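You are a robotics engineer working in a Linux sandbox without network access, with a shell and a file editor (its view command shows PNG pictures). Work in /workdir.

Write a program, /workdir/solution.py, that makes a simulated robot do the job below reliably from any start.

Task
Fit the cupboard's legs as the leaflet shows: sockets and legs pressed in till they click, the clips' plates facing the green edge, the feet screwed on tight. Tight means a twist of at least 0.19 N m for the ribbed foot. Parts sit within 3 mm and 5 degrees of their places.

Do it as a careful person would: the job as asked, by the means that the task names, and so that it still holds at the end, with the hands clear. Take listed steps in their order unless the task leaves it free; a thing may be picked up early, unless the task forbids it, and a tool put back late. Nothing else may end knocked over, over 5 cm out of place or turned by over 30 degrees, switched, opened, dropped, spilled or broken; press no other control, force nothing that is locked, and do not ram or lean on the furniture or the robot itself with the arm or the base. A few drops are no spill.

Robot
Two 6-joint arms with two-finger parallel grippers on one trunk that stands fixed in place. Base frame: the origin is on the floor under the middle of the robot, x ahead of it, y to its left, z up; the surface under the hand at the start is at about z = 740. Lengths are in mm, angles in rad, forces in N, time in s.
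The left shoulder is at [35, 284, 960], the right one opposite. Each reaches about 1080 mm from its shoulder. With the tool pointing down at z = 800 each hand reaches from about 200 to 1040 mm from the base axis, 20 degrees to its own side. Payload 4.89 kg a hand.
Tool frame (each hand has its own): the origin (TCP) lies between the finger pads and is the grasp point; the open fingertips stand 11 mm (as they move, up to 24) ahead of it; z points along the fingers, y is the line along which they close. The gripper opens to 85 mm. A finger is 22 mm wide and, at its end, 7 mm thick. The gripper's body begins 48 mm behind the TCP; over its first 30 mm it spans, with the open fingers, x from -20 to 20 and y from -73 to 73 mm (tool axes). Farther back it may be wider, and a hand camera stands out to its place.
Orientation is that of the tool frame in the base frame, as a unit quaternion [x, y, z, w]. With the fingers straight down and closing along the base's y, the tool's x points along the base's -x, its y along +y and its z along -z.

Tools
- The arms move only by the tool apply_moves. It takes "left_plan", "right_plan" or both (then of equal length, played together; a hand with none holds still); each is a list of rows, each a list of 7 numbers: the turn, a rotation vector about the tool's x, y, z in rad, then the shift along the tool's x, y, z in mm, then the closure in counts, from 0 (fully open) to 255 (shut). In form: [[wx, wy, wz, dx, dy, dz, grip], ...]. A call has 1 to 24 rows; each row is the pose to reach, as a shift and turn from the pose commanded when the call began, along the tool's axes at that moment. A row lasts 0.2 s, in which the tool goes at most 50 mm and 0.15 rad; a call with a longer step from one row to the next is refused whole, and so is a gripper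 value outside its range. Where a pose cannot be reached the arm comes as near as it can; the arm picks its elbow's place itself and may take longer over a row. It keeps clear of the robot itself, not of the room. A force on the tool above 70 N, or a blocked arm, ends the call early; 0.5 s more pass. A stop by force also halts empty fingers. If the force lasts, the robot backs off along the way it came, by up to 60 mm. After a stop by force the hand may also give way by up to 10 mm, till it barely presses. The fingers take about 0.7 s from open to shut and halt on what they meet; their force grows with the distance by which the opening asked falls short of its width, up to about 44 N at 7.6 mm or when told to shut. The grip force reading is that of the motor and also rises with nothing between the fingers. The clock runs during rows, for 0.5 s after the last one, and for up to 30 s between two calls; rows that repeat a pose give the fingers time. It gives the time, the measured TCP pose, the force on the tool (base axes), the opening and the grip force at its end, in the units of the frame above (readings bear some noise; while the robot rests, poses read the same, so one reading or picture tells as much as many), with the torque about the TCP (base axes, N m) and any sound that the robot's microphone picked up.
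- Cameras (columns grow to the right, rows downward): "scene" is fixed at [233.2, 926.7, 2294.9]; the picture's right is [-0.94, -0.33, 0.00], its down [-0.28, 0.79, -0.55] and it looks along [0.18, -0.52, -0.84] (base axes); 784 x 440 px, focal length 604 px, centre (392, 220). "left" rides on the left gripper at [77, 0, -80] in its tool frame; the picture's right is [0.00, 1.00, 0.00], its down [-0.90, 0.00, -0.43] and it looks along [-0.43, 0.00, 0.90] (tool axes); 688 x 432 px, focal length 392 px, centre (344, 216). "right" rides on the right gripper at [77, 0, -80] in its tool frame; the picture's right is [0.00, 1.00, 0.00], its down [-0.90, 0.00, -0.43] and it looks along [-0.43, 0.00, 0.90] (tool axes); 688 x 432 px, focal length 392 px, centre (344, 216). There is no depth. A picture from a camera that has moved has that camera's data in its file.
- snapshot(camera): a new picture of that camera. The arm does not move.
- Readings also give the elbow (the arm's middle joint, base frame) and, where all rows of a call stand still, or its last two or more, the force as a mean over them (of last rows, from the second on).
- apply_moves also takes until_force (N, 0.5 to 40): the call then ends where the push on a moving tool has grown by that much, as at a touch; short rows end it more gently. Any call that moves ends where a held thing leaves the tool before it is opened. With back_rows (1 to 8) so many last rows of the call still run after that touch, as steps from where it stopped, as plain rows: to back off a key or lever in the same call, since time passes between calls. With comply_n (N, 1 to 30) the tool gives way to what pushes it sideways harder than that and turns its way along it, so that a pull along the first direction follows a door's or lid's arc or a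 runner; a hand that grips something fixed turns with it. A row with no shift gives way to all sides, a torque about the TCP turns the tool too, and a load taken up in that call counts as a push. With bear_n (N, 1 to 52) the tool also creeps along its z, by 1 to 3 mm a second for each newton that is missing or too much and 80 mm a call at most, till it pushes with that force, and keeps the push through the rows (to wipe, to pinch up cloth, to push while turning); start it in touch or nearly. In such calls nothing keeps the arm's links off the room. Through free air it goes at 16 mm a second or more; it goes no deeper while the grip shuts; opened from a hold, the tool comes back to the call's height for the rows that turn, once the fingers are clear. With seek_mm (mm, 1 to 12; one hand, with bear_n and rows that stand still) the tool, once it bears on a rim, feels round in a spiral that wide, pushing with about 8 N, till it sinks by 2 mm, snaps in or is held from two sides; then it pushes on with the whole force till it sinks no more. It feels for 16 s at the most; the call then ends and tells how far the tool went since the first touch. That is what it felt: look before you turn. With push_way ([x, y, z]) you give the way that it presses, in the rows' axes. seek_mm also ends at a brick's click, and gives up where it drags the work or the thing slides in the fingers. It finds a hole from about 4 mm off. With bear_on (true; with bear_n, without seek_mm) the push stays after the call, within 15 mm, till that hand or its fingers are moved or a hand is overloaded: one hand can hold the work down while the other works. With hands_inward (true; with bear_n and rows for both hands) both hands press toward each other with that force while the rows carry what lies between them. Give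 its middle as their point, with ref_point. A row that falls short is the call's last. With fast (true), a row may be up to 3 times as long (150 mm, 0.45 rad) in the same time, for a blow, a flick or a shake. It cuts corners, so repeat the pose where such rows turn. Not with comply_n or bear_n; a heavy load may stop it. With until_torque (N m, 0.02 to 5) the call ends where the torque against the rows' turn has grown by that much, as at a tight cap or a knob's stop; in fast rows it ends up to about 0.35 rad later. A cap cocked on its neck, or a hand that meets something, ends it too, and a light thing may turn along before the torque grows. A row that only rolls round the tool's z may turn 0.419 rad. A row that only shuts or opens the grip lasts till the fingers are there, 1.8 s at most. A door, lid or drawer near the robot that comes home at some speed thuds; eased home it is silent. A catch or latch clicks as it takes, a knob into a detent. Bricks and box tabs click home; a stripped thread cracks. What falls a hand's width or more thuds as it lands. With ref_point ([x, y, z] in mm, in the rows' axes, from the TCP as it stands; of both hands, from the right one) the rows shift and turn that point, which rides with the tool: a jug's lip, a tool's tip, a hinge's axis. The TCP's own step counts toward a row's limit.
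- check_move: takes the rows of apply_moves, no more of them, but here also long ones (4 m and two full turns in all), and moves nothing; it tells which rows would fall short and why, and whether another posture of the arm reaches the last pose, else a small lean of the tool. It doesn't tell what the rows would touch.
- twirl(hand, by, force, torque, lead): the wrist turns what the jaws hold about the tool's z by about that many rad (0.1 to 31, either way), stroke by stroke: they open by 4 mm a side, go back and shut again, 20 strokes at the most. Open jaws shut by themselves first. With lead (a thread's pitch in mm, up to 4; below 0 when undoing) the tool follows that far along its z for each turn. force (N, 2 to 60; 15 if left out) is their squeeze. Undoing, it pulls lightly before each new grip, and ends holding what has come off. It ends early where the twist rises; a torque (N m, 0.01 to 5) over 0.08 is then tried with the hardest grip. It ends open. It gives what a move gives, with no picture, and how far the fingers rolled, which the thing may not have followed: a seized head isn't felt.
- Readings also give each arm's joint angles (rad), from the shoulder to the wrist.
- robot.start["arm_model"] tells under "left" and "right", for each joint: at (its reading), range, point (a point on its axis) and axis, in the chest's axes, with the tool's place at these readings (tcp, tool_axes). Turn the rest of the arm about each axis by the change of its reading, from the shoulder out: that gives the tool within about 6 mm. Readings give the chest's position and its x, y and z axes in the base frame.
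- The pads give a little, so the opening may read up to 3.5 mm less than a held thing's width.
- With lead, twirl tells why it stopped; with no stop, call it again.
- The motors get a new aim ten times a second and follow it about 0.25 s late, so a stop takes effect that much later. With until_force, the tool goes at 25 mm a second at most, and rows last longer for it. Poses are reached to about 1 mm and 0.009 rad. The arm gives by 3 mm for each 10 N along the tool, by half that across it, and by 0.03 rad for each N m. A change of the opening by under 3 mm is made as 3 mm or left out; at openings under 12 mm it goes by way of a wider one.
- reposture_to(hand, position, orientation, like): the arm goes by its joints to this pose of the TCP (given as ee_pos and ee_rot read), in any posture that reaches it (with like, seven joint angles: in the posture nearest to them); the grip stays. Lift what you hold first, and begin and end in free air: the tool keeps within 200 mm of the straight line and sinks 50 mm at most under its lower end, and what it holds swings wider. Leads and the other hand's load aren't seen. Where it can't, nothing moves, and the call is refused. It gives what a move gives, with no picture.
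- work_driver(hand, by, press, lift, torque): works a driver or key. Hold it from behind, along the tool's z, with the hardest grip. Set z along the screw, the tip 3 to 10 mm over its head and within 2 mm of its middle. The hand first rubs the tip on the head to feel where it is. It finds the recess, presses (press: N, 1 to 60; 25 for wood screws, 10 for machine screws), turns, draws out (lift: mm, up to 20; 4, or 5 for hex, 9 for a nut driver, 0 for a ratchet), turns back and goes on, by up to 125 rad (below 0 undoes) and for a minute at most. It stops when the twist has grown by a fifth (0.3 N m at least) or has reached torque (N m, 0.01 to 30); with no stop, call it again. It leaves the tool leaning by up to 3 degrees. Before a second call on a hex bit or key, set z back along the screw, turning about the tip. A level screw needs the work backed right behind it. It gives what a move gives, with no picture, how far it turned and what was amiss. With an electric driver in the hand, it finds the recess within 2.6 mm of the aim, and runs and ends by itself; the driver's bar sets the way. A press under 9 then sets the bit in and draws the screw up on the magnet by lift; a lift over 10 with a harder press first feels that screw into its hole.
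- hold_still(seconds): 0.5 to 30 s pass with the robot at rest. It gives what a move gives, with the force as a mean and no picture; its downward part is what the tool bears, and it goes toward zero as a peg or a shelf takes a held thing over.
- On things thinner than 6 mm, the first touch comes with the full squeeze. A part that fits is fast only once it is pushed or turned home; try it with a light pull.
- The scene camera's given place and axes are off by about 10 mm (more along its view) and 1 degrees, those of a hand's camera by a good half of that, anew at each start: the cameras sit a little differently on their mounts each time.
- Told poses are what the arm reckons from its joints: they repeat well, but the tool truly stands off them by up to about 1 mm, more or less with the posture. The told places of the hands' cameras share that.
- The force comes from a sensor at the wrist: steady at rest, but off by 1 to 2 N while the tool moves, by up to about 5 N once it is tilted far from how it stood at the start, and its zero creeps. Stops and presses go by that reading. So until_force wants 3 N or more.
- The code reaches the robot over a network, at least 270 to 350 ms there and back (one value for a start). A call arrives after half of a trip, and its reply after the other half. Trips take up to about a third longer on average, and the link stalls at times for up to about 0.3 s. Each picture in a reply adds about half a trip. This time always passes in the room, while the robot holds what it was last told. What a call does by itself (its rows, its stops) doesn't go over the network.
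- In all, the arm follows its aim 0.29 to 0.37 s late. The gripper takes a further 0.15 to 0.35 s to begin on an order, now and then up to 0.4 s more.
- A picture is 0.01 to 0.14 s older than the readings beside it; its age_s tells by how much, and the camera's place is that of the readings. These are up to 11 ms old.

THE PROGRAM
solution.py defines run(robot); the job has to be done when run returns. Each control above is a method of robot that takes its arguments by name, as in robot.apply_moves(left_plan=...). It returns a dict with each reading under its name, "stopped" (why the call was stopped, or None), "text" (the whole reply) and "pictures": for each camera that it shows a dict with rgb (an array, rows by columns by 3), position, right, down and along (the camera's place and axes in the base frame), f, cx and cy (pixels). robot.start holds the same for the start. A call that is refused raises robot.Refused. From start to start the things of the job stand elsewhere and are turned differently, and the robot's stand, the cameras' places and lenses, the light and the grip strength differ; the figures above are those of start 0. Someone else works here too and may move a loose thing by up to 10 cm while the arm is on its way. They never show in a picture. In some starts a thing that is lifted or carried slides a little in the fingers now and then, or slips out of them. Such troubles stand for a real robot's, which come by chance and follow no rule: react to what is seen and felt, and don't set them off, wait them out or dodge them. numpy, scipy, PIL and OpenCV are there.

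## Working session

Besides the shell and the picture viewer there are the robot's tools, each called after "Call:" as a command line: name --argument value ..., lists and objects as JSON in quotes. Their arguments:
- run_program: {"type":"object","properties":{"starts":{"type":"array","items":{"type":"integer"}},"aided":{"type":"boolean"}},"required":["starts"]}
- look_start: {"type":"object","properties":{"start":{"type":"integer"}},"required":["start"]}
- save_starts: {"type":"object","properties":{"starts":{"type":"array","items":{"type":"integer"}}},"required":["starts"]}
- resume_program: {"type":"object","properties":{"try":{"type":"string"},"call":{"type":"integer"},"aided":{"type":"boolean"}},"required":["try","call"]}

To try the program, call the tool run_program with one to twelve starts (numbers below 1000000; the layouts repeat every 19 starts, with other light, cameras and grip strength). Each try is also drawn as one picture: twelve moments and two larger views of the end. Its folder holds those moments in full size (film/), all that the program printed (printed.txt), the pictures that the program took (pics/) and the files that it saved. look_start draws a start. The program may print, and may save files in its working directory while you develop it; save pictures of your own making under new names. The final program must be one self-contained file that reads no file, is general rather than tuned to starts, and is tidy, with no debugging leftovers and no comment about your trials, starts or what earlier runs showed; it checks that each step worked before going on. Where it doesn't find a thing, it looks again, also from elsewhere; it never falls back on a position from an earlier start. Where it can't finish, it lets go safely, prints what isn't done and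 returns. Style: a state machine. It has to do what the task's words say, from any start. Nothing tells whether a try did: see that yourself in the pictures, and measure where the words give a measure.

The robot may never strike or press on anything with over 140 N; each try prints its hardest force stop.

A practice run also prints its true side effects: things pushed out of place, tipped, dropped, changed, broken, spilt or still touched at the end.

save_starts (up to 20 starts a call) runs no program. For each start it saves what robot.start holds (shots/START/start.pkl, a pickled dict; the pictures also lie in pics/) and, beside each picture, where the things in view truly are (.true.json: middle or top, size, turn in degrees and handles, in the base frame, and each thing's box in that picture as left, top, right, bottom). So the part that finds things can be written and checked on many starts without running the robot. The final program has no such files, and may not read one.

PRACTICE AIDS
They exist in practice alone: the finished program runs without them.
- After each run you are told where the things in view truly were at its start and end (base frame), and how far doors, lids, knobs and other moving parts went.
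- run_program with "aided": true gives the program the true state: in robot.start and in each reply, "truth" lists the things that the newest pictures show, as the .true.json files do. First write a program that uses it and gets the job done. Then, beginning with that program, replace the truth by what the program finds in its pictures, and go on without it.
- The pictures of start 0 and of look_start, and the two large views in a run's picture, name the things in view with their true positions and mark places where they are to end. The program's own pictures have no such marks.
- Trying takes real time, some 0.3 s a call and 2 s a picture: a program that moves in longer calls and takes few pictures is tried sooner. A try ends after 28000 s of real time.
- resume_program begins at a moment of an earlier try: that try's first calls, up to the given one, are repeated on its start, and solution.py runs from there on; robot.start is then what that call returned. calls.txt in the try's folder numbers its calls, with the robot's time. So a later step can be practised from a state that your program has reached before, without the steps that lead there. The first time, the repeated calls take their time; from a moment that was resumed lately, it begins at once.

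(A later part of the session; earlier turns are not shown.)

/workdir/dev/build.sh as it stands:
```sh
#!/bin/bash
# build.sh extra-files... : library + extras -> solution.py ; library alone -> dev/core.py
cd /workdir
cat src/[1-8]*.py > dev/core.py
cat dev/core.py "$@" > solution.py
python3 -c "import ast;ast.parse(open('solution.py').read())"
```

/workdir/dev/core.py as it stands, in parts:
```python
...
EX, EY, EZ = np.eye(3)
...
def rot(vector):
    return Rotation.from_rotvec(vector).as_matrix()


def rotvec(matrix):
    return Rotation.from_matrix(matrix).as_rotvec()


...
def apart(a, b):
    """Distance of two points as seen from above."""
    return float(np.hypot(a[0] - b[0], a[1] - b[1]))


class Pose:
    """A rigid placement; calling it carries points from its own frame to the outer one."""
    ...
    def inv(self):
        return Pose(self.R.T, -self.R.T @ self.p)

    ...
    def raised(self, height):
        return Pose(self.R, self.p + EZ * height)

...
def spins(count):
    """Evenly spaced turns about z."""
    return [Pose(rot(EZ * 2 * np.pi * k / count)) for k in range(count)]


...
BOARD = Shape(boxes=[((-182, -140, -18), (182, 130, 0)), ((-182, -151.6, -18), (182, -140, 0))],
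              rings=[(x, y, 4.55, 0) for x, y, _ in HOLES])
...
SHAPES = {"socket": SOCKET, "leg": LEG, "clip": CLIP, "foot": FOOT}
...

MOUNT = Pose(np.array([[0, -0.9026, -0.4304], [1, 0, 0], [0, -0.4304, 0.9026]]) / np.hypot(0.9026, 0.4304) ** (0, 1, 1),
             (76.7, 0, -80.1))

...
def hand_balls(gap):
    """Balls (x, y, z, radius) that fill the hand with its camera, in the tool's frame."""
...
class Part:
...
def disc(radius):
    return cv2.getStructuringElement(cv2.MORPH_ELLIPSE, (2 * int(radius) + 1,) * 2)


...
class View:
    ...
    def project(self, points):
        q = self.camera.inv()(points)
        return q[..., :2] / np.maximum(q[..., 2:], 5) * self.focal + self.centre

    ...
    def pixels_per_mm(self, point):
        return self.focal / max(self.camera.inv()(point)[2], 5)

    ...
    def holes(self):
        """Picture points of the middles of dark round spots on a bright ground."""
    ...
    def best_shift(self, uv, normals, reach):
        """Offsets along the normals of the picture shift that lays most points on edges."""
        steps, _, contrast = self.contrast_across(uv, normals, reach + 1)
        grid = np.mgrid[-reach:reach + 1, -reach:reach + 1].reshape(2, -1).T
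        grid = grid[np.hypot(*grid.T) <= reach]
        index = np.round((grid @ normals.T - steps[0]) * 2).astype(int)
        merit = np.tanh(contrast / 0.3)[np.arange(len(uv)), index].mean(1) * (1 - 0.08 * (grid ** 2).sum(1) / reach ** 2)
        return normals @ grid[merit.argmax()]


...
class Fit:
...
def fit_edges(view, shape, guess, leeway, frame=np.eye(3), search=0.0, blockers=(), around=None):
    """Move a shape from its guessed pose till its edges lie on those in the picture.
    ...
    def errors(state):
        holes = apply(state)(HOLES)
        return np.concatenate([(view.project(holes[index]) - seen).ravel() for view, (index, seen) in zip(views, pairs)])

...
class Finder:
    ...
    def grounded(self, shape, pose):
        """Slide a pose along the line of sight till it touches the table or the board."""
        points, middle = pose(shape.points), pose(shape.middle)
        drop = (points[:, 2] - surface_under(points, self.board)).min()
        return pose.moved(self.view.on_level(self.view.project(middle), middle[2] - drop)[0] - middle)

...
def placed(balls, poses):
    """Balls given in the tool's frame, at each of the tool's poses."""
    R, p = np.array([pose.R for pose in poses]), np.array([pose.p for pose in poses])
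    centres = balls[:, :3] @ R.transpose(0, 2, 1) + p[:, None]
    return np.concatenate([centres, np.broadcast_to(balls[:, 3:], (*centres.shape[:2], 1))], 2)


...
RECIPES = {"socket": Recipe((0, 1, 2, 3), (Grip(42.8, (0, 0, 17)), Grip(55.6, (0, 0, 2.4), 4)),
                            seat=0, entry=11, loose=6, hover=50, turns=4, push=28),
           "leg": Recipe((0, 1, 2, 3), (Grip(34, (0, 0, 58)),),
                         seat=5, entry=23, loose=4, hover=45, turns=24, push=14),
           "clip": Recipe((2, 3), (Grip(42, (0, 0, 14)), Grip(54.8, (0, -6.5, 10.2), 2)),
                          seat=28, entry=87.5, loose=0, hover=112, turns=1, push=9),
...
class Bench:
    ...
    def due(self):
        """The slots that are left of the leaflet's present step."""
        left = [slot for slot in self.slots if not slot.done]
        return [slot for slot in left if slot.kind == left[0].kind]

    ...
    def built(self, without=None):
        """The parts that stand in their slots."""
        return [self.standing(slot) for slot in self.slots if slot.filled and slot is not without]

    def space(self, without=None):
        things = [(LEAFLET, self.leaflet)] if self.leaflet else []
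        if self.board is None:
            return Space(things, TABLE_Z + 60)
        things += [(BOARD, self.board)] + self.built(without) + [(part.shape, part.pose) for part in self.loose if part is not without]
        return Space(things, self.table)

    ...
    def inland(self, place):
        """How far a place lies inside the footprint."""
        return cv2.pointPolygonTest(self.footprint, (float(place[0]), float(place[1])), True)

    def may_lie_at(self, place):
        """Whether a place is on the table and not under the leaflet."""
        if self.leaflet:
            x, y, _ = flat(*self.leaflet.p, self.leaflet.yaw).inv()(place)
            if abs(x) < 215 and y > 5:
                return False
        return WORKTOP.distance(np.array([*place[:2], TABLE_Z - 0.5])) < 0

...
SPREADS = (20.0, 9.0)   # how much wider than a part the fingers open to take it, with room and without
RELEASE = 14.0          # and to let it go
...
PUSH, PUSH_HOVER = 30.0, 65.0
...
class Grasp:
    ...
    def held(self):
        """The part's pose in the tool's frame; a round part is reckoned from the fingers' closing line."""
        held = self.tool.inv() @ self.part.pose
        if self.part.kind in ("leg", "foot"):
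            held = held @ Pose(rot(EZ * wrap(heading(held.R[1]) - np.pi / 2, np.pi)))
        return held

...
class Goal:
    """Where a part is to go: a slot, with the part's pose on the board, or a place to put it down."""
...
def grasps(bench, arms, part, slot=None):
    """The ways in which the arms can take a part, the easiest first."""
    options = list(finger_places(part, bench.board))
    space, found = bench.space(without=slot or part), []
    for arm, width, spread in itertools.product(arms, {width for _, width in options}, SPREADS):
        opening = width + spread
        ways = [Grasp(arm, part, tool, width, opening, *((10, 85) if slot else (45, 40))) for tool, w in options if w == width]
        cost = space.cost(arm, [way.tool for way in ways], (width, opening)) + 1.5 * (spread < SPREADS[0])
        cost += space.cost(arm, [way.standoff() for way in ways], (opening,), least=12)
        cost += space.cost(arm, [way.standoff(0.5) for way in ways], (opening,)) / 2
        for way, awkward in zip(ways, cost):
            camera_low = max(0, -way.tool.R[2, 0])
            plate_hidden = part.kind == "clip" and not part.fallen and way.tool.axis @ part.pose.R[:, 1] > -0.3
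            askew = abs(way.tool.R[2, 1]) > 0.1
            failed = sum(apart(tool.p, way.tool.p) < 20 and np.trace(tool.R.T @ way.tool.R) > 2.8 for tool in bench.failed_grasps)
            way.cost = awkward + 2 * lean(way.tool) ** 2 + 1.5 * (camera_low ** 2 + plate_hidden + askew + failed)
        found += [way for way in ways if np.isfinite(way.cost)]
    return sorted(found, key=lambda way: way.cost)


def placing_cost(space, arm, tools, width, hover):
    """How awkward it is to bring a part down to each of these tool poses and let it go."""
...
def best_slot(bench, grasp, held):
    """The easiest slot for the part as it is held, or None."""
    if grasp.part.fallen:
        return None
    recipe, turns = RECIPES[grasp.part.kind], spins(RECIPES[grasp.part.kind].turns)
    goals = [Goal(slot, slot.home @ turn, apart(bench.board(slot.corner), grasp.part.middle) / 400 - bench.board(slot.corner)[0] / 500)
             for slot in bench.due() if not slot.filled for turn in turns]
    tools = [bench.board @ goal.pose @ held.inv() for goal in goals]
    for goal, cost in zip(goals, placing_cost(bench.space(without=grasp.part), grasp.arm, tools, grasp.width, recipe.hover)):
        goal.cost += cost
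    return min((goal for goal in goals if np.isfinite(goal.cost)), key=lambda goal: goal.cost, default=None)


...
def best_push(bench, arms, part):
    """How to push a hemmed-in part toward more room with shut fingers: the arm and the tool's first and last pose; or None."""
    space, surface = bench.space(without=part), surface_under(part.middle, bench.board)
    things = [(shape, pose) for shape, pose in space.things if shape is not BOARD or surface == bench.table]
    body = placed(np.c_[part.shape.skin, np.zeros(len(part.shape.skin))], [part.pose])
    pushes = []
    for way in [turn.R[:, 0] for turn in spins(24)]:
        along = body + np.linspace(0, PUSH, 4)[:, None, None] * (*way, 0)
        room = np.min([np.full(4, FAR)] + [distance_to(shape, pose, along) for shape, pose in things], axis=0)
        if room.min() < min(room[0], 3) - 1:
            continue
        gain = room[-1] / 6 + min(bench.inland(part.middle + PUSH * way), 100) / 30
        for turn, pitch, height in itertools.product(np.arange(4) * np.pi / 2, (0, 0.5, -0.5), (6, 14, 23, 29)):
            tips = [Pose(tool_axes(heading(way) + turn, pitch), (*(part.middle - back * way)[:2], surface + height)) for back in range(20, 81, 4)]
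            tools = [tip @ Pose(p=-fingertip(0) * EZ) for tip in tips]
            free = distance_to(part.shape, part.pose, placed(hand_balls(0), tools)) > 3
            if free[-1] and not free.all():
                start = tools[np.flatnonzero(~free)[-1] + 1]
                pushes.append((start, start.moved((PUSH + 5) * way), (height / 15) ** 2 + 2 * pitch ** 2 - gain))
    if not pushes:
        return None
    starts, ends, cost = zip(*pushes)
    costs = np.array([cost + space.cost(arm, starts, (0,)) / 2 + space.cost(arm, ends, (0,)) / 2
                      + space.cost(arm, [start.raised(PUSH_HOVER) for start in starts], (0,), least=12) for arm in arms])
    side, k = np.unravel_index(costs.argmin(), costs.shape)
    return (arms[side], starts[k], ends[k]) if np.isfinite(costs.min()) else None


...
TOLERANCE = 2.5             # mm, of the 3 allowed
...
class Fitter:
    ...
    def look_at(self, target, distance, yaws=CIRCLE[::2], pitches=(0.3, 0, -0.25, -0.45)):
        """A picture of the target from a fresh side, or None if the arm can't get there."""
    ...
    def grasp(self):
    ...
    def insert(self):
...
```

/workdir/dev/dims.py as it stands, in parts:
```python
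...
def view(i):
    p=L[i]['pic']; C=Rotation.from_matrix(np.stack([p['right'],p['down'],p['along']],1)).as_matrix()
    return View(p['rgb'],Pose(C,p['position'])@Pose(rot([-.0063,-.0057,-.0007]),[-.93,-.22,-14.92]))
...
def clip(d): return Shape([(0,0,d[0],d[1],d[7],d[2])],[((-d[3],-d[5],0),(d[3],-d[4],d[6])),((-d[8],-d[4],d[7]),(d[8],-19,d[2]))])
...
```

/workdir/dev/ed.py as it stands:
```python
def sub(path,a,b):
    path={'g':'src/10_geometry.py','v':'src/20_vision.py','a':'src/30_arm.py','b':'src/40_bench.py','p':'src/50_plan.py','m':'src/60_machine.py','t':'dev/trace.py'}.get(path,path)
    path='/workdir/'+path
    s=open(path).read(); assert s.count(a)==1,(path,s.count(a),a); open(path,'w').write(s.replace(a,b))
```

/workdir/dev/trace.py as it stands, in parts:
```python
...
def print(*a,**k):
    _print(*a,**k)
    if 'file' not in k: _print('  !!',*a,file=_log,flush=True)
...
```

View /workdir/tmp/mm.png

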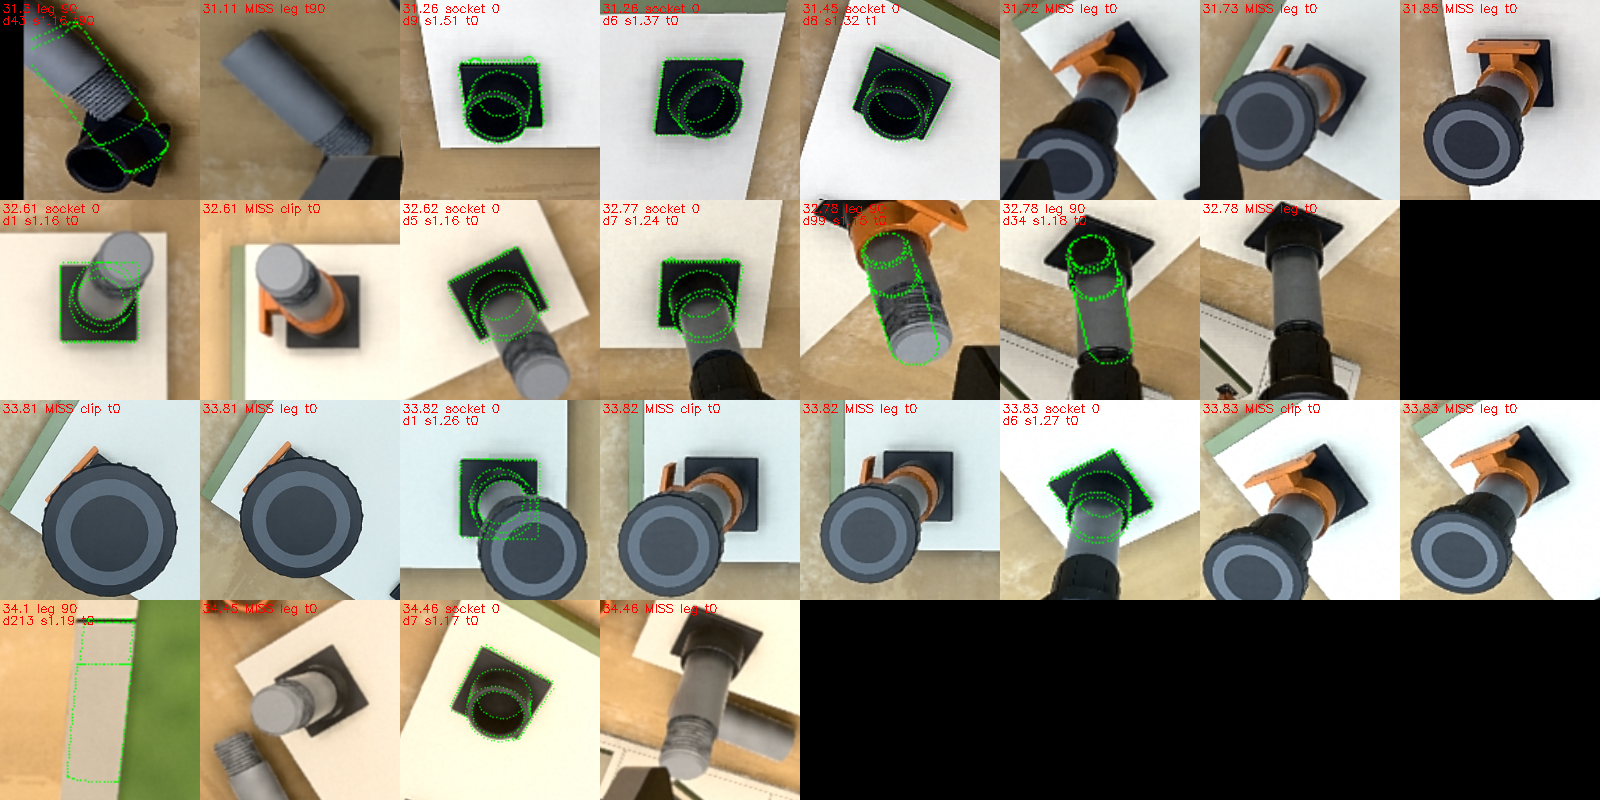

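```bash
cd /workdir/dev; cp -r ../src ../tmp/src_bak3; python3 - <<'EOF'
from ed import sub
sub('v','candidates, 1.15)','candidates, 1.2)')
EOF
awk 'length>120{print FILENAME": "FNR": "$0}' ../src/*.py
```

```text
../src/10_geometry.py: 207: FOOT = Shape(tubes=[(0, 0, 20.1, 0, 0.6, 36.1), (0, 0, 27.9, 0, 36.1, 45)], rings=[(0, 0, 15.9, 46.2), (0, 0, 22, 46.2)])
../src/10_geometry.py: 245:     finger += [(x, y + 12, tip - 44, 13) for x in (-6, 6)] + [(0, y / 2 + 34, -48, 19), (0, 54, -75, 20), (0, 14, -71, 22)]
../src/20_vision.py: 18:     return Pose(rot(rotvec(np.stack([picture["right"], picture["down"], picture["along"]], axis=1))), picture["position"])
../src/20_vision.py: 110:                 weight = ((depth[box] - 0.2) / 0.4).clip(0, 1) * cv2.dilate((labels[box] == k).astype(np.uint8), disc(1))
../src/20_vision.py: 153:         merit = np.tanh(contrast / 0.3)[np.arange(len(uv)), index].mean(1) * (1 - 0.08 * (grid ** 2).sum(1) / reach ** 2)
../src/20_vision.py: 258:     candidates = grid(np.arange(board.p[0] + 120, 1200, 20), np.arange(-500, 501, 20), np.radians(np.arange(-138, -41, 6)))
../src/20_vision.py: 267:     """Which holes show as which spots. The pattern may be shifted, turned and scaled as far as slack (0 to 1) allows."""
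../src/20_vision.py: 294:         return np.concatenate([(view.project(holes[index]) - seen).ravel() for view, (index, seen) in zip(views, pairs)])
../src/20_vision.py: 303:         state = least_squares(lambda s: np.r_[errors(s), s / likely], state, loss="soft_l1", f_scale=0.5, x_scale=likely).x
../src/20_vision.py: 434:             if self.may_lean in kinds and best[0].score < 1.55 and max(guess.score for guess in candidates + fallen) > 0.55:
../src/20_vision.py: 456:             pose = self.grounded(shape, fit_edges(self.view, shape, pose, (10, 10, 10, 0.15, 0.15, 0.15), blockers=self.known).pose)
../src/20_vision.py: 461:         return Part(kind, fit.pose, 0 if belied else guess.score + fit.score, self.view.pixels_per_mm(guess.middle)), fit.sight
../src/30_arm.py: 52:         return Pose(Rotation.from_quat(self.reading[self.side + "_ee_rot"]).as_matrix(), self.reading[self.side + "_ee_pos"])
../src/40_bench.py: 88:         return SHAPES[slot.kind], (self.board @ slot.home).raised(0 if slot.fast or slot.done else RECIPES[slot.kind].loose)
../src/40_bench.py: 98:         things += [(BOARD, self.board)] + self.built(without) + [(part.shape, part.pose) for part in self.loose if part is not without]
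../src/40_bench.py: 103:         points = [*self.board(BOARD.points), *(part.middle for part in self.loose if part.score > 1.45 and not part.fallen)]
../src/40_bench.py: 157:             best = max((fit_edges(view, SHAPES[slot.kind], home @ start, leeway, blockers=blockers) for start in starts),
../src/50_plan.py: 68:         balls = placed(np.vstack([hand_balls(grip.width + spread) for spread in (5, 12, SPREADS[0])]) + (0, 0, 1, 0), tools)
../src/50_plan.py: 81:         ways = [Grasp(arm, part, tool, width, opening, *((10, 85) if slot else (45, 40))) for tool, w in options if w == width]
../src/50_plan.py: 89:             failed = sum(apart(tool.p, way.tool.p) < 20 and np.trace(tool.R.T @ way.tool.R) > 2.8 for tool in bench.failed_grasps)
../src/50_plan.py: 98:     for height, openings in ((0, (width, width + RELEASE)), (hover / 2, (width + RELEASE,)), (hover, (width + RELEASE,))):
../src/50_plan.py: 110:     goals = [Goal(slot, slot.home @ turn, apart(bench.board(slot.corner), grasp.part.middle) / 400 - bench.board(slot.corner)[0] / 500)
../src/50_plan.py: 113:     for goal, cost in zip(goals, placing_cost(bench.space(without=grasp.part), grasp.arm, tools, grasp.width, recipe.hover)):
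../src/50_plan.py: 138:     ranked = sorted(zip(spots, room), key=lambda entry: apart(entry[0], (560, 0)) - 3 * min(entry[1], 130) - bench.inland(entry[0]))
../src/50_plan.py: 170:     """How to push a hemmed-in part toward more room with shut fingers: the arm and the tool's first and last pose; or None."""
../src/50_plan.py: 182:             tips = [Pose(tool_axes(heading(way) + turn, pitch), (*(part.middle - back * way)[:2], surface + height)) for back in range(20, 81, 4)]
../src/50_plan.py: 192:                       + space.cost(arm, [start.raised(PUSH_HOVER) for start in starts], (0,), least=12) for arm in arms])
../src/50_plan.py: 199:     poses = [arm.viewpoint(target, distance * scale, yaw, pitch) for scale in (1, 0.85, 1.2) for yaw in yaws for pitch in pitches]
../src/50_plan.py: 214:     """The upright tool pose from which a slot's part is pressed or turned, with the wrist mid-way in its roll; or None."""
../src/60_machine.py: 177:             views += filter(None, [self.look_at(board.p, distance, [arm.sign * (yaw + 0.3 * np.sin(self.surveys))], [pitch])
../src/60_machine.py: 380:         if slot.kind == "clip" and (height > 2 * TOLERANCE or abs(self.seen.yaw) > np.radians(3 if slot.efforts < 4 else 4)):
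```

```bash
cd /workdir/dev; python3 - <<'EOF'
from ed import sub
sub('g','''(0, 0, 27.9, 0, 36.1, 45)], rings=''','''(0, 0, 27.9, 0, 36.1, 45)],
             rings=''')
sub('g','''    finger += [(x, y + 12, tip - 44, 13) for x in (-6, 6)] + [(0, y / 2 + 34, -48, 19), (0, 54, -75, 20), (0, 14, -71, 22)]
    finger += [(x, 8, -52, 7) for x in (-17, 17)]
''','''    finger += [(x, y + 12, tip - 44, 13) for x in (-6, 6)] + [(x, 8, -52, 7) for x in (-17, 17)]
    finger += [(0, y / 2 + 34, -48, 19), (0, 54, -75, 20), (0, 14, -71, 22)]
''')
sub('g','''MOUNT = Pose(np.array([[0, -0.9026, -0.4304], [1, 0, 0], [0, -0.4304, 0.9026]]) / np.hypot(0.9026, 0.4304) ** (0, 1, 1),
             (76.7, 0, -80.1))''','''# The hand's camera in the tool's frame, as it is meant to sit: x to the picture's right, y down it.
MOUNT = Pose(rot(-EY * np.arctan2(0.4304, 0.9026)) @ rot(EZ * np.pi / 2), (76.7, 0, -80.1))''')
sub('v','''    return Pose(rot(rotvec(np.stack([picture["right"], picture["down"], picture["along"]], axis=1))), picture["position"])
''','''    axes = np.stack([picture["right"], picture["down"], picture["along"]], axis=1)
    return Pose(rot(rotvec(axes)), picture["position"])
''')
sub('v','''                weight = ((depth[box] - 0.2) / 0.4).clip(0, 1) * cv2.dilate((labels[box] == k).astype(np.uint8), disc(1))
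''','''                spot = cv2.dilate((labels[box] == k).astype(np.uint8), disc(1))
                weight = ((depth[box] - 0.2) / 0.4).clip(0, 1) * spot
''')
sub('v','''        grid = np.mgrid[-reach:reach + 1, -reach:reach + 1].reshape(2, -1).T
        grid = grid[np.hypot(*grid.T) <= reach]
        index = np.round((grid @ normals.T - steps[0]) * 2).astype(int)
        merit = np.tanh(contrast / 0.3)[np.arange(len(uv)), index].mean(1) * (1 - 0.08 * (grid ** 2).sum(1) / reach ** 2)
        return normals @ grid[merit.argmax()]
''','''        shifts = np.mgrid[-reach:reach + 1, -reach:reach + 1].reshape(2, -1).T
        shifts = shifts[np.hypot(*shifts.T) <= reach]
        index = np.round((shifts @ normals.T - steps[0]) * 2).astype(int)
        merit = np.tanh(contrast / 0.3)[np.arange(len(uv)), index].mean(1)
        merit = merit * (1 - 0.08 * (shifts ** 2).sum(1) / reach ** 2)
        return normals @ shifts[merit.argmax()]
''')
sub('v','''np.arange(-500, 501, 20), np.radians(np.arange(-138, -41, 6)))''','''np.arange(-500, 501, 20),
                      np.radians(np.arange(-138, -41, 6)))''')
sub('v','''"""Which holes show as which spots. The pattern may be shifted, turned and scaled as far as slack (0 to 1) allows."""''','''"""Which holes show as which spots. Slack (0 to 1) is how far the pattern may be shifted, turned and scaled."""''')
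sub('v','''        return np.concatenate([(view.project(holes[index]) - seen).ravel() for view, (index, seen) in zip(views, pairs)])
''','''        return np.vstack([view.project(holes[index]) - seen for view, (index, seen) in zip(views, pairs)]).ravel()
''')
sub('v','''        state = least_squares(lambda s: np.r_[errors(s), s / likely], state, loss="soft_l1", f_scale=0.5, x_scale=likely).x
''','''        state = least_squares(lambda s: np.r_[errors(s), s / likely], state,
                              loss="soft_l1", f_scale=0.5, x_scale=likely).x
''')
sub('v','''            if self.may_lean in kinds and best[0].score < 1.55 and max(guess.score for guess in candidates + fallen) > 0.55:
''','''            promising = max(guess.score for guess in candidates + fallen) > 0.55
            if self.may_lean in kinds and best[0].score < 1.55 and promising:
''')
sub('v','''            pose = self.grounded(shape, fit_edges(self.view, shape, pose, (10, 10, 10, 0.15, 0.15, 0.15), blockers=self.known).pose)
''','''            afloat = fit_edges(self.view, shape, pose, (10, 10, 10, 0.15, 0.15, 0.15), blockers=self.known)
            pose = self.grounded(shape, afloat.pose)
''')
sub('v','''        return Part(kind, fit.pose, 0 if belied else guess.score + fit.score, self.view.pixels_per_mm(guess.middle)), fit.sight
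''','''        score = 0 if belied else guess.score + fit.score
        return Part(kind, fit.pose, score, self.view.pixels_per_mm(guess.middle)), fit.sight
''')
sub('a','''        return Pose(Rotation.from_quat(self.reading[self.side + "_ee_rot"]).as_matrix(), self.reading[self.side + "_ee_pos"])
''','''        turn = Rotation.from_quat(self.reading[self.side + "_ee_rot"])
        return Pose(turn.as_matrix(), self.reading[self.side + "_ee_pos"])
''')
sub('b','''        return SHAPES[slot.kind], (self.board @ slot.home).raised(0 if slot.fast or slot.done else RECIPES[slot.kind].loose)
''','''        height = 0 if slot.fast or slot.done else RECIPES[slot.kind].loose
        return SHAPES[slot.kind], (self.board @ slot.home).raised(height)
''')
sub('b','''        things += [(BOARD, self.board)] + self.built(without) + [(part.shape, part.pose) for part in self.loose if part is not without]
''','''        things += [(BOARD, self.board)] + self.built(without)
        things += [(part.shape, part.pose) for part in self.loose if part is not without]
''')
sub('b','''        points = [*self.board(BOARD.points), *(part.middle for part in self.loose if part.score > 1.45 and not part.fallen)]
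''','''        points = list(self.board(BOARD.points))
        points += [part.middle for part in self.loose if part.score > 1.45 and not part.fallen]
''')
sub('b','''            best = max((fit_edges(view, SHAPES[slot.kind], home @ start, leeway, blockers=blockers) for start in starts),
                       key=lambda fit: fit.score)
''','''            fits = [fit_edges(view, SHAPES[slot.kind], home @ start, leeway, blockers=blockers) for start in starts]
            best = max(fits, key=lambda fit: fit.score)
''')
sub('p','''        balls = placed(np.vstack([hand_balls(grip.width + spread) for spread in (5, 12, SPREADS[0])]) + (0, 0, 1, 0), tools)
''','''        hand = np.vstack([hand_balls(grip.width + spread) for spread in (5, 12, SPREADS[0])])
        balls = placed(hand + (0, 0, 1, 0), tools)
''')
sub('p','''    space, found = bench.space(without=slot or part), []
''','''    space, found = bench.space(without=slot or part), []
    rise, back = (10, 85) if slot else (45, 40)
''')
sub('p','''opening, *((10, 85) if slot else (45, 40))) for tool''','''opening, rise, back) for tool''')
sub('p',''' > 2.8 for tool in bench.failed_grasps)''',''' > 2.8
                         for tool in bench.failed_grasps)''')
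sub('p','''    for height, openings in ((0, (width, width + RELEASE)), (hover / 2, (width + RELEASE,)), (hover, (width + RELEASE,))):
''','''    opened = width + RELEASE
    for height, openings in ((0, (width, opened)), (hover / 2, (opened,)), (hover, (opened,))):
''')
sub('p','''    recipe, turns = RECIPES[grasp.part.kind], spins(RECIPES[grasp.part.kind].turns)
    goals = [Goal(slot, slot.home @ turn, apart(bench.board(slot.corner), grasp.part.middle) / 400 - bench.board(slot.corner)[0] / 500)
             for slot in bench.due() if not slot.filled for turn in turns]
    tools = [bench.board @ goal.pose @ held.inv() for goal in goals]
    for goal, cost in zip(goals, placing_cost(bench.space(without=grasp.part), grasp.arm, tools, grasp.width, recipe.hover)):
''','''    recipe, space = RECIPES[grasp.part.kind], bench.space(without=grasp.part)
    places = [(slot, bench.board(slot.corner)) for slot in bench.due() if not slot.filled]
    goals = [Goal(slot, slot.home @ turn, apart(place, grasp.part.middle) / 400 - place[0] / 500)
             for slot, place in places for turn in spins(recipe.turns)]
    tools = [bench.board @ goal.pose @ held.inv() for goal in goals]
    for goal, cost in zip(goals, placing_cost(space, grasp.arm, tools, grasp.width, recipe.hover)):
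''')
sub('p','''    ranked = sorted(zip(spots, room), key=lambda entry: apart(entry[0], (560, 0)) - 3 * min(entry[1], 130) - bench.inland(entry[0]))
    return [spot for spot, room in ranked if room > 85 and bench.may_lie_at(spot + 100 * EX)]
''','''    cost = [apart(spot, (560, 0)) - 3 * min(free, 130) - bench.inland(spot) for spot, free in zip(spots, room)]
    return [spots[k] for k in np.argsort(cost) if room[k] > 85 and bench.may_lie_at(spots[k] + 100 * EX)]
''')
sub('p','''"""How to push a hemmed-in part toward more room with shut fingers: the arm and the tool's first and last pose; or None."""''','''"""How shut fingers can push a hemmed-in part toward more room: the arm, its first and last pose; or None."""''')
sub('p','''surface + height)) for back in range(20, 81, 4)]''','''surface + height))
                    for back in range(20, 81, 4)]''')
sub('p','''    costs = np.array([cost + space.cost(arm, starts, (0,)) / 2 + space.cost(arm, ends, (0,)) / 2
                      + space.cost(arm, [start.raised(PUSH_HOVER) for start in starts], (0,), least=12) for arm in arms])
''','''    hovers = [start.raised(PUSH_HOVER) for start in starts]
    costs = np.array([cost + space.cost(arm, starts, (0,)) / 2 + space.cost(arm, ends, (0,)) / 2
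                      + space.cost(arm, hovers, (0,), least=12) for arm in arms])
''')
sub('p','''yaw, pitch) for scale in (1, 0.85, 1.2) for yaw''','''yaw, pitch)
             for scale in (1, 0.85, 1.2) for yaw''')
sub('p','''"""The upright tool pose from which a slot's part is pressed or turned, with the wrist mid-way in its roll; or None."""''','''"""The upright tool pose from which a slot's part is pressed or turned, with roll to spare both ways; or None."""''')
sub('m','''            views += filter(None, [self.look_at(board.p, distance, [arm.sign * (yaw + 0.3 * np.sin(self.surveys))], [pitch])
''','''            twist = 0.3 * np.sin(self.surveys)      # so that a second effort sees it from other sides
            views += filter(None, [self.look_at(board.p, distance, [arm.sign * (yaw + twist)], [pitch])
''')
sub('m','''        if slot.kind == "clip" and (height > 2 * TOLERANCE or abs(self.seen.yaw) > np.radians(3 if slot.efforts < 4 else 4)):
''','''        turned = abs(self.seen.yaw) > np.radians(3 if slot.efforts < 4 else 4)
        if slot.kind == "clip" and (height > 2 * TOLERANCE or turned):
''')
EOF
bash build.sh; awk 'length>120{print FILENAME": "FNR": "$0}' ../src/*.py
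python3 - <<'EOF'
import sys; sys.path.insert(0,'/workdir/dev')
from core import *
old=np.array([[0, -0.9026, -0.4304], [1, 0, 0], [0, -0.4304, 0.9026]]) / np.hypot(0.9026, 0.4304) ** (0, 1, 1)
print(np.abs(old-MOUNT.R).max())
import ast,re
src=open('/workdir/dev/core.py').read(); t=ast.parse(src)
names=set()
for n in ast.walk(t):
    if isinstance(n,(ast.FunctionDef,ast.ClassDef)): names.add(n.name)
    if isinstance(n,ast.Name) and isinstance(n.ctx,ast.Store): names.add(n.id)
    if isinstance(n,ast.Attribute) and isinstance(n.ctx,ast.Store): names.add(n.attr)
    if isinstance(n,ast.arg): names.add(n.arg)
    if isinstance(n,ast.alias): names.add(n.asname or n.name)
print([n for n in names if len(re.findall(r'\b'+re.escape(n)+r'\b',src))<2])
# per-function unused locals
for f in ast.walk(t):
    if isinstance(f,ast.FunctionDef):
        st={n.id for n in ast.walk(f) if isinstance(n,ast.Name) and isinstance(n.ctx,ast.Store)}|{a.arg for a in f.args.args}
        ld={n.id for n in ast.walk(f) if isinstance(n,ast.Name) and isinstance(n.ctx,ast.Load)}
        u=st-ld-{'_','self'}
        if u: print(f.name,u)
EOF
python3 testplan.py 0 1 2; grep -n "#" ../solution.py | cut -c1-170
```

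```text
2.2204460492503128e-16
['recover', 'survey', 'put_down', 'carry', 'approach', '__call__', 'tighten', 'choose', '__post_init__', 'screw', 'insert', 'check', 'calibrate', 'set_clip', '__matmul__', 'inspect']
0 9s sL0/-0.1 sL0/0.2 sL0/0.2 sR0/0.4 lR45/2.9 lR40/3.4 lL40/3.3 STAGE leg lL40/3.3 cR40/5.8 cL40/8.0 fL0/-0.7 fL0/-0.6 fL0/-0.2 fR0/-0.7
1 9s sL0/0.1 sL0/0.2 sL0/0.4 sR0/0.6 lR45/3.0 lL40/2.9 lL40/4.1 STAGE leg lL45/3.1 cL40/7.3 cR45/7.1 fR0/-0.7 fR0/-0.6 fR14/-0.3 fL0/-0.2
2 9s sL0/0.2 sL0/0.5 sR0/0.1 sR0/0.5 lR45/3.6 lR42/4.2 lL45/3.5 STAGE leg lL45/3.0 cL40/5.7 cL40/7.8 fL0/-0.8 fR0/-1.1 fR0/-0.8 fL14/-0.4
22:# ------------------------------------------------------------------------------------ geometry
184:# -------------------------------------------------------------------------- the things at hand
187:WORKTOP = Shape(boxes=[((280, -750, TABLE_Z - 1), (1150, 750, TABLE_Z))])    # where things are looked for
190:# The board's frame lies on its upper face amid the holes, with the green edge toward -y.
197:# The leaflet's frame lies in the middle of its lower edge, with y up its leaning face.
201:# Each part's frame is as it is fitted: z up its axis from the face that it sits on.
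211:# The other poses in which a part looks the same.
219:# The ways in which a part can lie on a level surface, its usual one first.
225:# The hand's camera in the tool's frame, as it is meant to sit: x to the picture's right, y down it.
257:    score: float = 0.0          # how well the picture bore it out
258:    detail: float = 0.0         # that picture's pixels per mm
291:# -------------------------------------------------------------------------------------- vision
378:        # On the board and the leaflet, a part must be bluer or far darker than the board: shadows and print are not.
452:    score: float = 0.0      # share of the edges in sight that the picture bears out
453:    sight: float = 0.0      # share of the edges that are in sight
774:# ---------------------------------------------------------------------------------------- arms
779:CLEARANCE = 18.0    # kept from everything on the way
780:FAR = 40.0          # distances over this don't matter
817:        self.level = None           # the height of the board's face as this arm reckons it
1027:# ----------------------------------------------------------------------------------- the bench
1033:    pinch: tuple        # the point between the fingertips
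1034:    turns: int = 24     # at how many turns about the part's axis, counted from its y
1040:    corners: tuple      # the corners that take one
1041:    grips: tuple        # the usual grip, then those for a fallen part
1042:    seat: float         # its height above the board when it is home
1043:    entry: float        # how far above home it first meets its counterpart
1044:    loose: float        # how far above home it stands when it is merely set in
1045:    hover: float        # how far above home it is held for aiming
1046:    turns: int          # at how many turns about its axis it may be set in
1047:    push: float         # the force with which it is set in
1055:# In the leaflet's order.
1071:    filled: bool = False        # a part stands in it
1072:    fast: bool = False          # that part has clicked or is screwed tight
1073:    done: bool = False          # it was seen to sit right
1084:LEG_SHOULDER = 57.0     # how far above its home a clip can hang on the leg
1094:        self.footprint = None       # outline of the part of the table that is known to bear things
1095:        self.failed_grasps = []     # tool poses
1191:# ------------------------------------------------------------------------------------ planning
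1195:SPREADS = (20.0, 9.0)   # how much wider than a part the fingers open to take it, with room and without
1196:RELEASE = 14.0          # and to let it go
1197:MOST_ASKEW = 0.3        # slope of the fingers' closing line
1201:# To press or turn a part in its slot: the fingertips' height on it, and their opening.
1212:    rise: float         # from how far above and behind its place the tool comes in
1420:# --------------------------------------------------------------------------- the state machine
1423:    CALIBRATE = auto()      # learn the cameras' mounts and find the board and the leaflet
1424:    SURVEY = auto()         # look the table over for loose parts
1425:    CHOOSE = auto()         # pick the next part, arm and grasp
1426:    APPROACH = auto()       # go near the part and measure it again
1427:    PUSH = auto()           # free a part that lies too close to something
1429:    CARRY = auto()          # bring the part over its slot, or over a place to put it down
1430:    AIM = auto()            # measure the part in the hand against the slot
1433:    CHECK = auto()          # see how the part sits and what it still needs
1435:    SET_CLIP = auto()       # turn a clip on its leg and push it down
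1438:    SEARCH = auto()         # look around the place where a part went missing
1441:    INSPECT = auto()        # look at the finished work once more
1447:STIFFNESS = 1.9             # of the arm, in N per mm
1449:TIGHT = 0.27                # N m; well over the 0.19 asked for, and short of the thread's hard stop
1451:TOLERANCE = 2.5             # mm, of the 3 allowed
1452:MOST_MISSES = 3             # of a slot, before the part is taken afresh
1453:MOST_EFFORTS = 10           # on one slot
1454:MOST_SURVEYS = 4            # for one part
1484:    # ---- moving and looking
1581:    # ---- states that find things
1595:            twist = 0.3 * np.sin(self.surveys)      # so that a second effort sees it from other sides
1645:    # ---- states that fetch a part
1729:    # ---- states that fit a part
1839:        bench.failed_grasps.append(way.tool)    # so that a second effort goes another way
1884:    # ---- states that put things right and end the job
1897:                slot.filled |= apart(self.last_place, self.bench.board(slot.corner)) < 20   # it may have dropped in
```

```bash
cd /workdir; bash dev/build.sh; cp solution.py tmp/final_v1.py; md5sum solution.py; grep -c "" solution.py; grep -n "open(\|pickle\|truth" solution.py
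```

```text
d6d385240d150dca046a5ca668ec26fc  solution.py
1923
```

Call:
run_program --starts '[35,36,38,39]'

```text
start 35: the program ran to its end; ended at 1464 s after 418 calls; force stops 0; side effects: none; picture: runs/029_start35/film.png
truly, at the start (base frame, mm): cupboard base middle [731.0, 0.0, 749.0], turned -90.0 degrees; orange plinth clip middle [811.0, 275.0, 750.0], turned -128.0 degrees; orange plinth clip middle [945.0, -104.0, 750.0], turned -85.0 degrees; leg socket middle [875.0, 415.0, 759.0], turned -103.0 degrees; grey leg middle [718.0, 313.0, 757.0], turned 107.0 degrees; ribbed foot middle [637.0, 242.0, 763.0], turned 85.0 degrees; leg socket middle [835.0, -256.0, 759.0], turned 177.0 degrees; grey leg middle [604.0, -336.0, 757.0], turned -71.0 degrees; ribbed foot middle [699.0, -427.0, 763.0], turned 84.0 degrees; leg socket middle [599.0, 366.0, 759.0], turned -129.0 degrees; grey leg middle [913.0, 136.0, 757.0], turned 88.0 degrees; ribbed foot middle [973.0, 278.0, 763.0], turned -116.0 degrees; leg socket middle [731.0, -303.0, 759.0], turned 8.0 degrees; grey leg middle [962.0, -254.0, 757.0], turned -75.0 degrees; ribbed foot middle [906.0, -374.0, 763.0], turned -114.0 degrees
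truly, at the end (base frame, mm): cupboard base middle [730.0, 0.0, 749.0], turned -90.0 degrees; orange plinth clip middle [655.0, -130.0, 796.0], turned -91.0 degrees; leg socket middle [821.0, -129.0, 767.0], turned -180.0 degrees; grey leg middle [822.0, -130.0, 818.0], turned -164.0 degrees; ribbed foot middle [661.0, -130.0, 867.0], turned 110.0 degrees; leg socket middle [661.0, -130.0, 767.0], turned 0.0 degrees; grey leg middle [661.0, -130.0, 818.0], turned -177.0 degrees; ribbed foot middle [822.0, -130.0, 868.0], turned -88.0 degrees
carry: the right arm did not get where it was sent (stopped in row 6 (right hand): the held thing left the tool; the commanded pose is now the measured one)
all parts are fitted

start 36: the program ran to its end; ended at 1575 s after 457 calls; force stops 1, the hardest at 98 N; side effects: none; picture: runs/029_start36/film.png
truly, at the start (base frame, mm): cupboard base middle [669.0, 34.0, 749.0], turned -92.0 degrees; orange plinth clip middle [751.0, 326.0, 750.0], turned 176.0 degrees; orange plinth clip middle [738.0, -299.0, 750.0], turned -134.0 degrees; leg socket middle [546.0, 434.0, 759.0], turned -79.0 degrees; grey leg middle [851.0, 136.0, 757.0], turned -93.0 degrees; ribbed foot middle [870.0, 239.0, 763.0], turned 95.0 degrees; leg socket middle [707.0, -415.0, 759.0], turned 124.0 degrees; grey leg middle [884.0, -121.0, 757.0], turned -117.0 degrees; ribbed foot middle [636.0, -237.0, 763.0], turned 127.0 degrees; leg socket middle [700.0, 488.0, 759.0], turned -58.0 degrees; grey leg middle [866.0, 324.0, 757.0], turned 104.0 degrees; ribbed foot middle [787.0, 413.0, 763.0], turned 96.0 degrees; leg socket middle [590.0, -347.0, 759.0], turned 118.0 degrees; grey leg middle [870.0, -270.0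, 757.0], turned -95.0 degrees; ribbed foot middle [483.0, -268.0, 763.0], turned -51.0 degrees
truly, at the end (base frame, mm): cupboard base middle [668.0, 34.0, 749.0], turned -92.0 degrees; orange plinth clip middle [596.0, 166.0, 796.0], turned -92.0 degrees; orange plinth clip middle [589.0, -94.0, 796.0], turned -91.0 degrees; leg socket middle [763.0, 161.0, 766.0], turned -92.0 degrees; grey leg middle [603.0, 166.0, 818.0], turned -137.0 degrees; ribbed foot middle [763.0, 161.0, 867.0], turned 103.0 degrees; leg socket middle [595.0, -94.0, 767.0], turned 178.0 degrees; grey leg middle [595.0, -94.0, 818.0], turned -172.0 degrees; ribbed foot middle [754.0, -99.0, 867.0], turned 149.0 degrees; leg socket middle [603.0, 166.0, 767.0], turned -92.0 degrees; grey leg middle [763.0, 161.0, 818.0], turned 163.0 degrees; ribbed foot middle [602.0, 166.0, 867.0], turned 84.0 degrees; leg socket middle [754.0, -99.0, 767.0], turned 178.0 degrees; grey leg middle [754.0, -99.0, 818.0], turned -167.0 degrees; ribbed foot middle [595.0, -95.0, 867.0], turned -30.0 degrees
insert: the right arm did not get where it was sent (stopped in row 1 (right hand): the force on the tool passed its limit at 98 N (the readings are from after the stop); the commanded pose is now the measured one)
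check: the socket is not in its place
carry: the left arm did not get where it was sent (stopped in row 12 (left hand): the held thing left the tool; the commanded pose is now the measured one)
carry: the socket has left the fingers
all parts are fitted

start 38: the program ran to its end; ended at 1562 s after 458 calls; force stops 0; side effects: none; picture: runs/029_start38/film.png
truly, at the start (base frame, mm): cupboard base middle [661.0, -70.0, 749.0], turned -91.0 degrees; orange plinth clip middle [780.0, 358.0, 750.0], turned -92.0 degrees; orange plinth clip middle [681.0, -528.0, 750.0], turned 177.0 degrees; leg socket middle [732.0, 206.0, 759.0], turned 70.0 degrees; grey leg middle [625.0, 175.0, 757.0], turned -27.0 degrees; ribbed foot middle [543.0, 376.0, 763.0], turned 40.0 degrees; leg socket middle [451.0, -130.0, 759.0], turned 21.0 degrees; grey leg middle [562.0, -351.0, 757.0], turned -6.0 degrees; ribbed foot middle [457.0, -252.0, 763.0], turned -30.0 degrees; leg socket middle [455.0, 113.0, 759.0], turned 51.0 degrees; grey leg middle [823.0, 196.0, 757.0], turned -114.0 degrees; ribbed foot middle [582.0, 263.0, 763.0], turned -53.0 degrees; leg socket middle [517.0, -483.0, 759.0], turned -137.0 degrees; grey leg middle [850.0, -322.0, 757.0], turned -7.0 degrees; ribbed foot middle [782.0, -438.0, 763.0], turned 129.0 degrees
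truly, at the end (base frame, mm): cupboard base middle [660.0, -69.0, 749.0], turned -91.0 degrees; orange plinth clip middle [586.0, 61.0, 796.0], turned -91.0 degrees; orange plinth clip middle [582.0, -198.0, 796.0], turned -91.0 degrees; leg socket middle [753.0, 59.0, 766.0], turned 89.0 degrees; grey leg middle [593.0, 62.0, 818.0], turned -28.0 degrees; ribbed foot middle [593.0, 62.0, 867.0], turned 5.0 degrees; leg socket middle [589.0, -198.0, 766.0], turned -1.0 degrees; grey leg middle [748.0, -201.0, 818.0], turned -166.0 degrees; ribbed foot middle [589.0, -198.0, 867.0], turned -6.0 degrees; leg socket middle [593.0, 62.0, 767.0], turned -1.0 degrees; grey leg middle [753.0, 59.0, 818.0], turned -151.0 degrees; ribbed foot middle [753.0, 59.0, 867.0], turned -76.0 degrees; leg socket middle [749.0, -201.0, 767.0], turned -91.0 degrees; grey leg middle [589.0, -198.0, 818.0], turned -175.0 degrees; ribbed foot middle [748.0, -201.0, 867.0], turned 152.0 degrees
grasp: the fingers did not close on the leg
grasp: the fingers did not close on the leg
all parts are fitted

start 39: the program ran to its end; ended at 1444 s after 399 calls; force stops 0; side effects: none; picture: runs/029_start39/film.png
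truly, at the start (base frame, mm): cupboard base middle [631.0, 50.0, 749.0], turned -90.0 degrees; orange plinth clip middle [759.0, 289.0, 750.0], turned 133.0 degrees; orange plinth clip middle [821.0, -125.0, 750.0], turned 144.0 degrees; leg socket middle [581.0, 349.0, 759.0], turned 39.0 degrees; grey leg middle [770.0, 389.0, 757.0], turned -167.0 degrees; ribbed foot middle [666.0, 293.0, 763.0], turned -91.0 degrees; leg socket middle [440.0, -267.0, 759.0], turned -174.0 degrees; grey leg middle [912.0, -235.0, 757.0], turned 75.0 degrees; ribbed foot middle [546.0, -245.0, 763.0], turned 164.0 degrees; leg socket middle [493.0, 296.0, 759.0], turned -87.0 degrees; grey leg middle [830.0, 239.0, 757.0], turned -96.0 degrees; ribbed foot middle [595.0, 458.0, 763.0], turned -169.0 degrees; leg socket middle [789.0, -211.0, 759.0], turned 171.0 degrees; grey leg middle [651.0, -282.0, 757.0], turned -109.0 degrees; ribbed foot middle [434.0, -82.0, 763.0], turned 39.0 degrees
truly, at the end (base frame, mm): cupboard base middle [630.0, 50.0, 749.0], turned -90.0 degrees; orange plinth clip middle [555.0, 180.0, 796.0], turned -91.0 degrees; orange plinth clip middle [556.0, -81.0, 796.0], turned -90.0 degrees; leg socket middle [721.0, 180.0, 767.0], turned 0.0 degrees; grey leg middle [561.0, 180.0, 818.0], turned -15.0 degrees; ribbed foot middle [721.0, 180.0, 867.0], turned -113.0 degrees; leg socket middle [561.0, -80.0, 767.0], turned 180.0 degrees; grey leg middle [562.0, -80.0, 818.0], turned 159.0 degrees; ribbed foot middle [721.0, -80.0, 867.0], turned -158.0 degrees; leg socket middle [561.0, 180.0, 767.0], turned -90.0 degrees; grey leg middle [721.0, 180.0, 818.0], turned 165.0 degrees; ribbed foot middle [561.0, 180.0, 867.0], turned -176.0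 degrees; leg socket middle [721.0, -80.0, 767.0], turned 180.0 degrees; grey leg middle [721.0, -80.0, 818.0], turned -165.0 degrees; ribbed foot middle [562.0, -81.0, 867.0], turned 50.0 degrees
carry: the right arm did not get where it was sent (stopped in row 5 (right hand): the held thing left the tool; the commanded pose is now the measured one)
all parts are fitted
```

```bash
cd /workdir/runs/029_start36; ls; ls pics | head -5; ls pics | wc -l; grep -n "98 N" calls.txt | cut -c1-400; head -3 calls.txt | cut -c1-300
```

```text
calls.txt
film
film.png
pics
printed.txt
solution.py
000_left.json
000_left.png
000_right.json
000_right.png
000_scene.json
180
1 4.0 s apply_moves
2 7.5 s apply_moves
3 7.8 s snapshot
```

View /workdir/runs/029_start35/film.png

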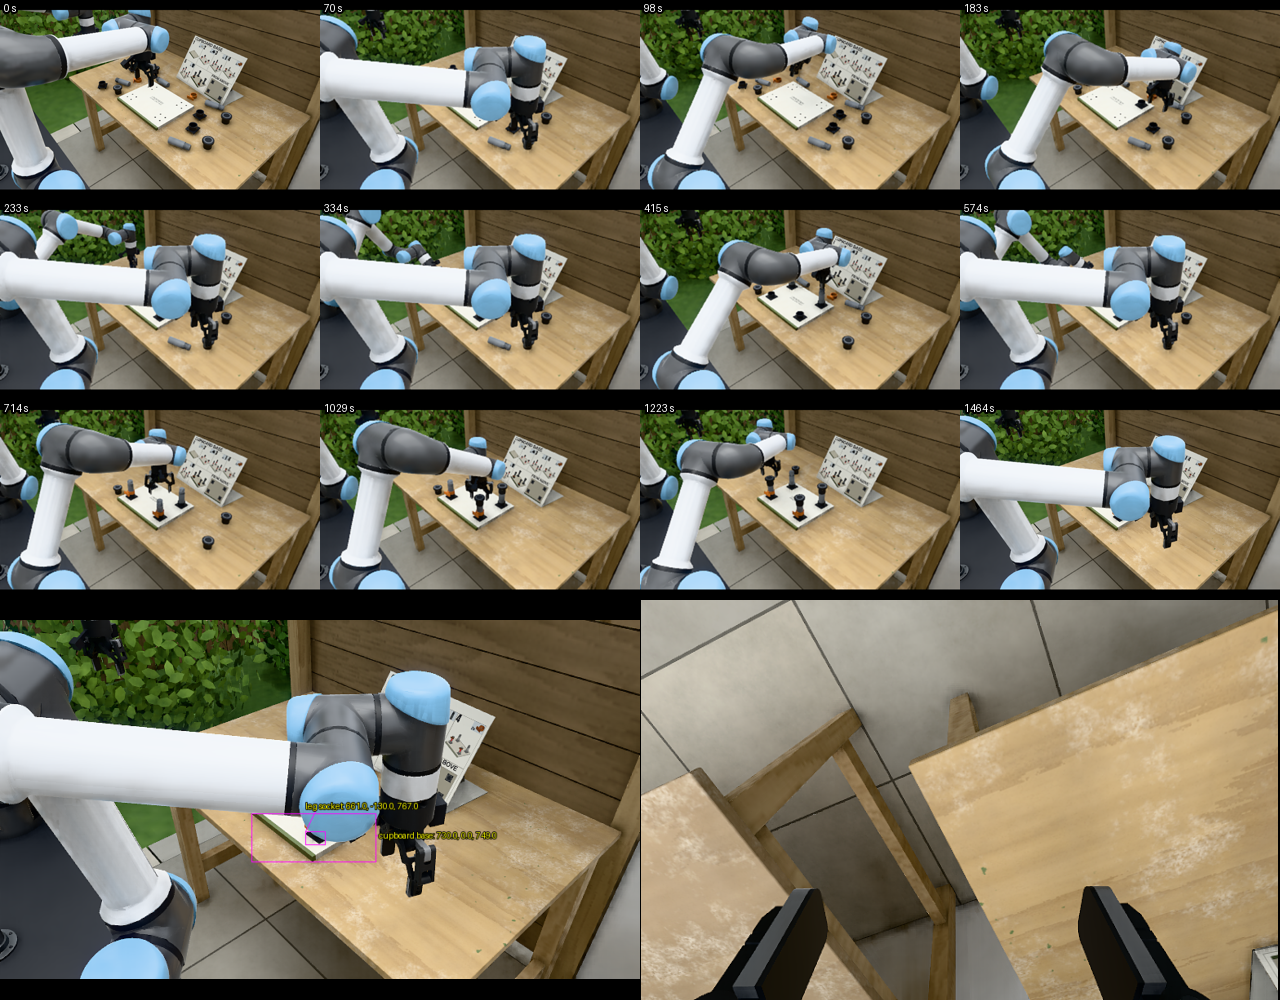

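```bash
cd /workdir/runs/029_start36; grep -n "stop\|heard\|snap[^s]" calls.txt | cut -c1-220 | head -20; sed -n 60,125p calls.txt | cut -c1-160; ls pics/*.png | sed -n 20,40p
```

```text
60 213.9 s snapshot
61 215.5 s apply_moves
62 217.2 s apply_moves
63 218.4 s apply_moves
64 221.1 s apply_moves
65 221.4 s snapshot
66 234.2 s apply_moves
67 236.8 s apply_moves
68 237.2 s snapshot
69 244.3 s apply_moves
70 250.1 s apply_moves
71 252.5 s apply_moves
72 253.8 s apply_moves
73 255.7 s apply_moves
74 256.0 s snapshot
75 257.5 s apply_moves
76 260.8 s apply_moves
77 262.4 s apply_moves
78 264.2 s apply_moves
79 265.8 s apply_moves
80 267.8 s apply_moves
81 268.2 s snapshot
82 270.6 s apply_moves
83 272.9 s apply_moves
84 276.0 s apply_moves
85 277.6 s apply_moves
86 279.1 s apply_moves
87 281.4 s apply_moves
88 282.8 s apply_moves
89 284.0 s apply_moves
90 286.2 s apply_moves
91 290.6 s apply_moves
92 290.9 s snapshot
93 294.9 s apply_moves
94 295.3 s snapshot
95 302.7 s apply_moves
96 308.5 s apply_moves
97 310.9 s apply_moves
98 312.1 s apply_moves
99 316.8 s apply_moves
100 317.2 s snapshot
101 318.7 s apply_moves
102 322.1 s apply_moves
103 323.7 s apply_moves
104 325.5 s apply_moves
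105 327.1 s apply_moves
106 329.1 s apply_moves
107 329.5 s snapshot
108 335.0 s apply_moves
109 338.2 s apply_moves
110 338.6 s snapshot
111 355.4 s apply_moves
112 361.2 s apply_moves
113 363.6 s apply_moves
114 364.8 s apply_moves
115 369.5 s apply_moves
116 369.9 s snapshot
117 371.3 s apply_moves
118 374.9 s apply_moves
119 376.9 s apply_moves
120 378.6 s apply_moves
121 380.4 s apply_moves
122 382.4 s apply_moves
123 382.8 s snapshot
124 386.5 s apply_moves
125 386.8 s snapshot
pics/048_right.png
pics/050_right.png
pics/053_right.png
pics/061_right.png
pics/068_right.png
pics/071_right.png
pics/073_right.png
pics/077_right.png
pics/082_right.png
pics/086_right.png
pics/093_right.png
pics/101_right.png
pics/113_right.png
pics/116_right.png
pics/123_right.png
pics/131_right.png
pics/134_left.png
pics/141_left.png
pics/149_left.png
pics/151_left.png
pics/162_left.png
```

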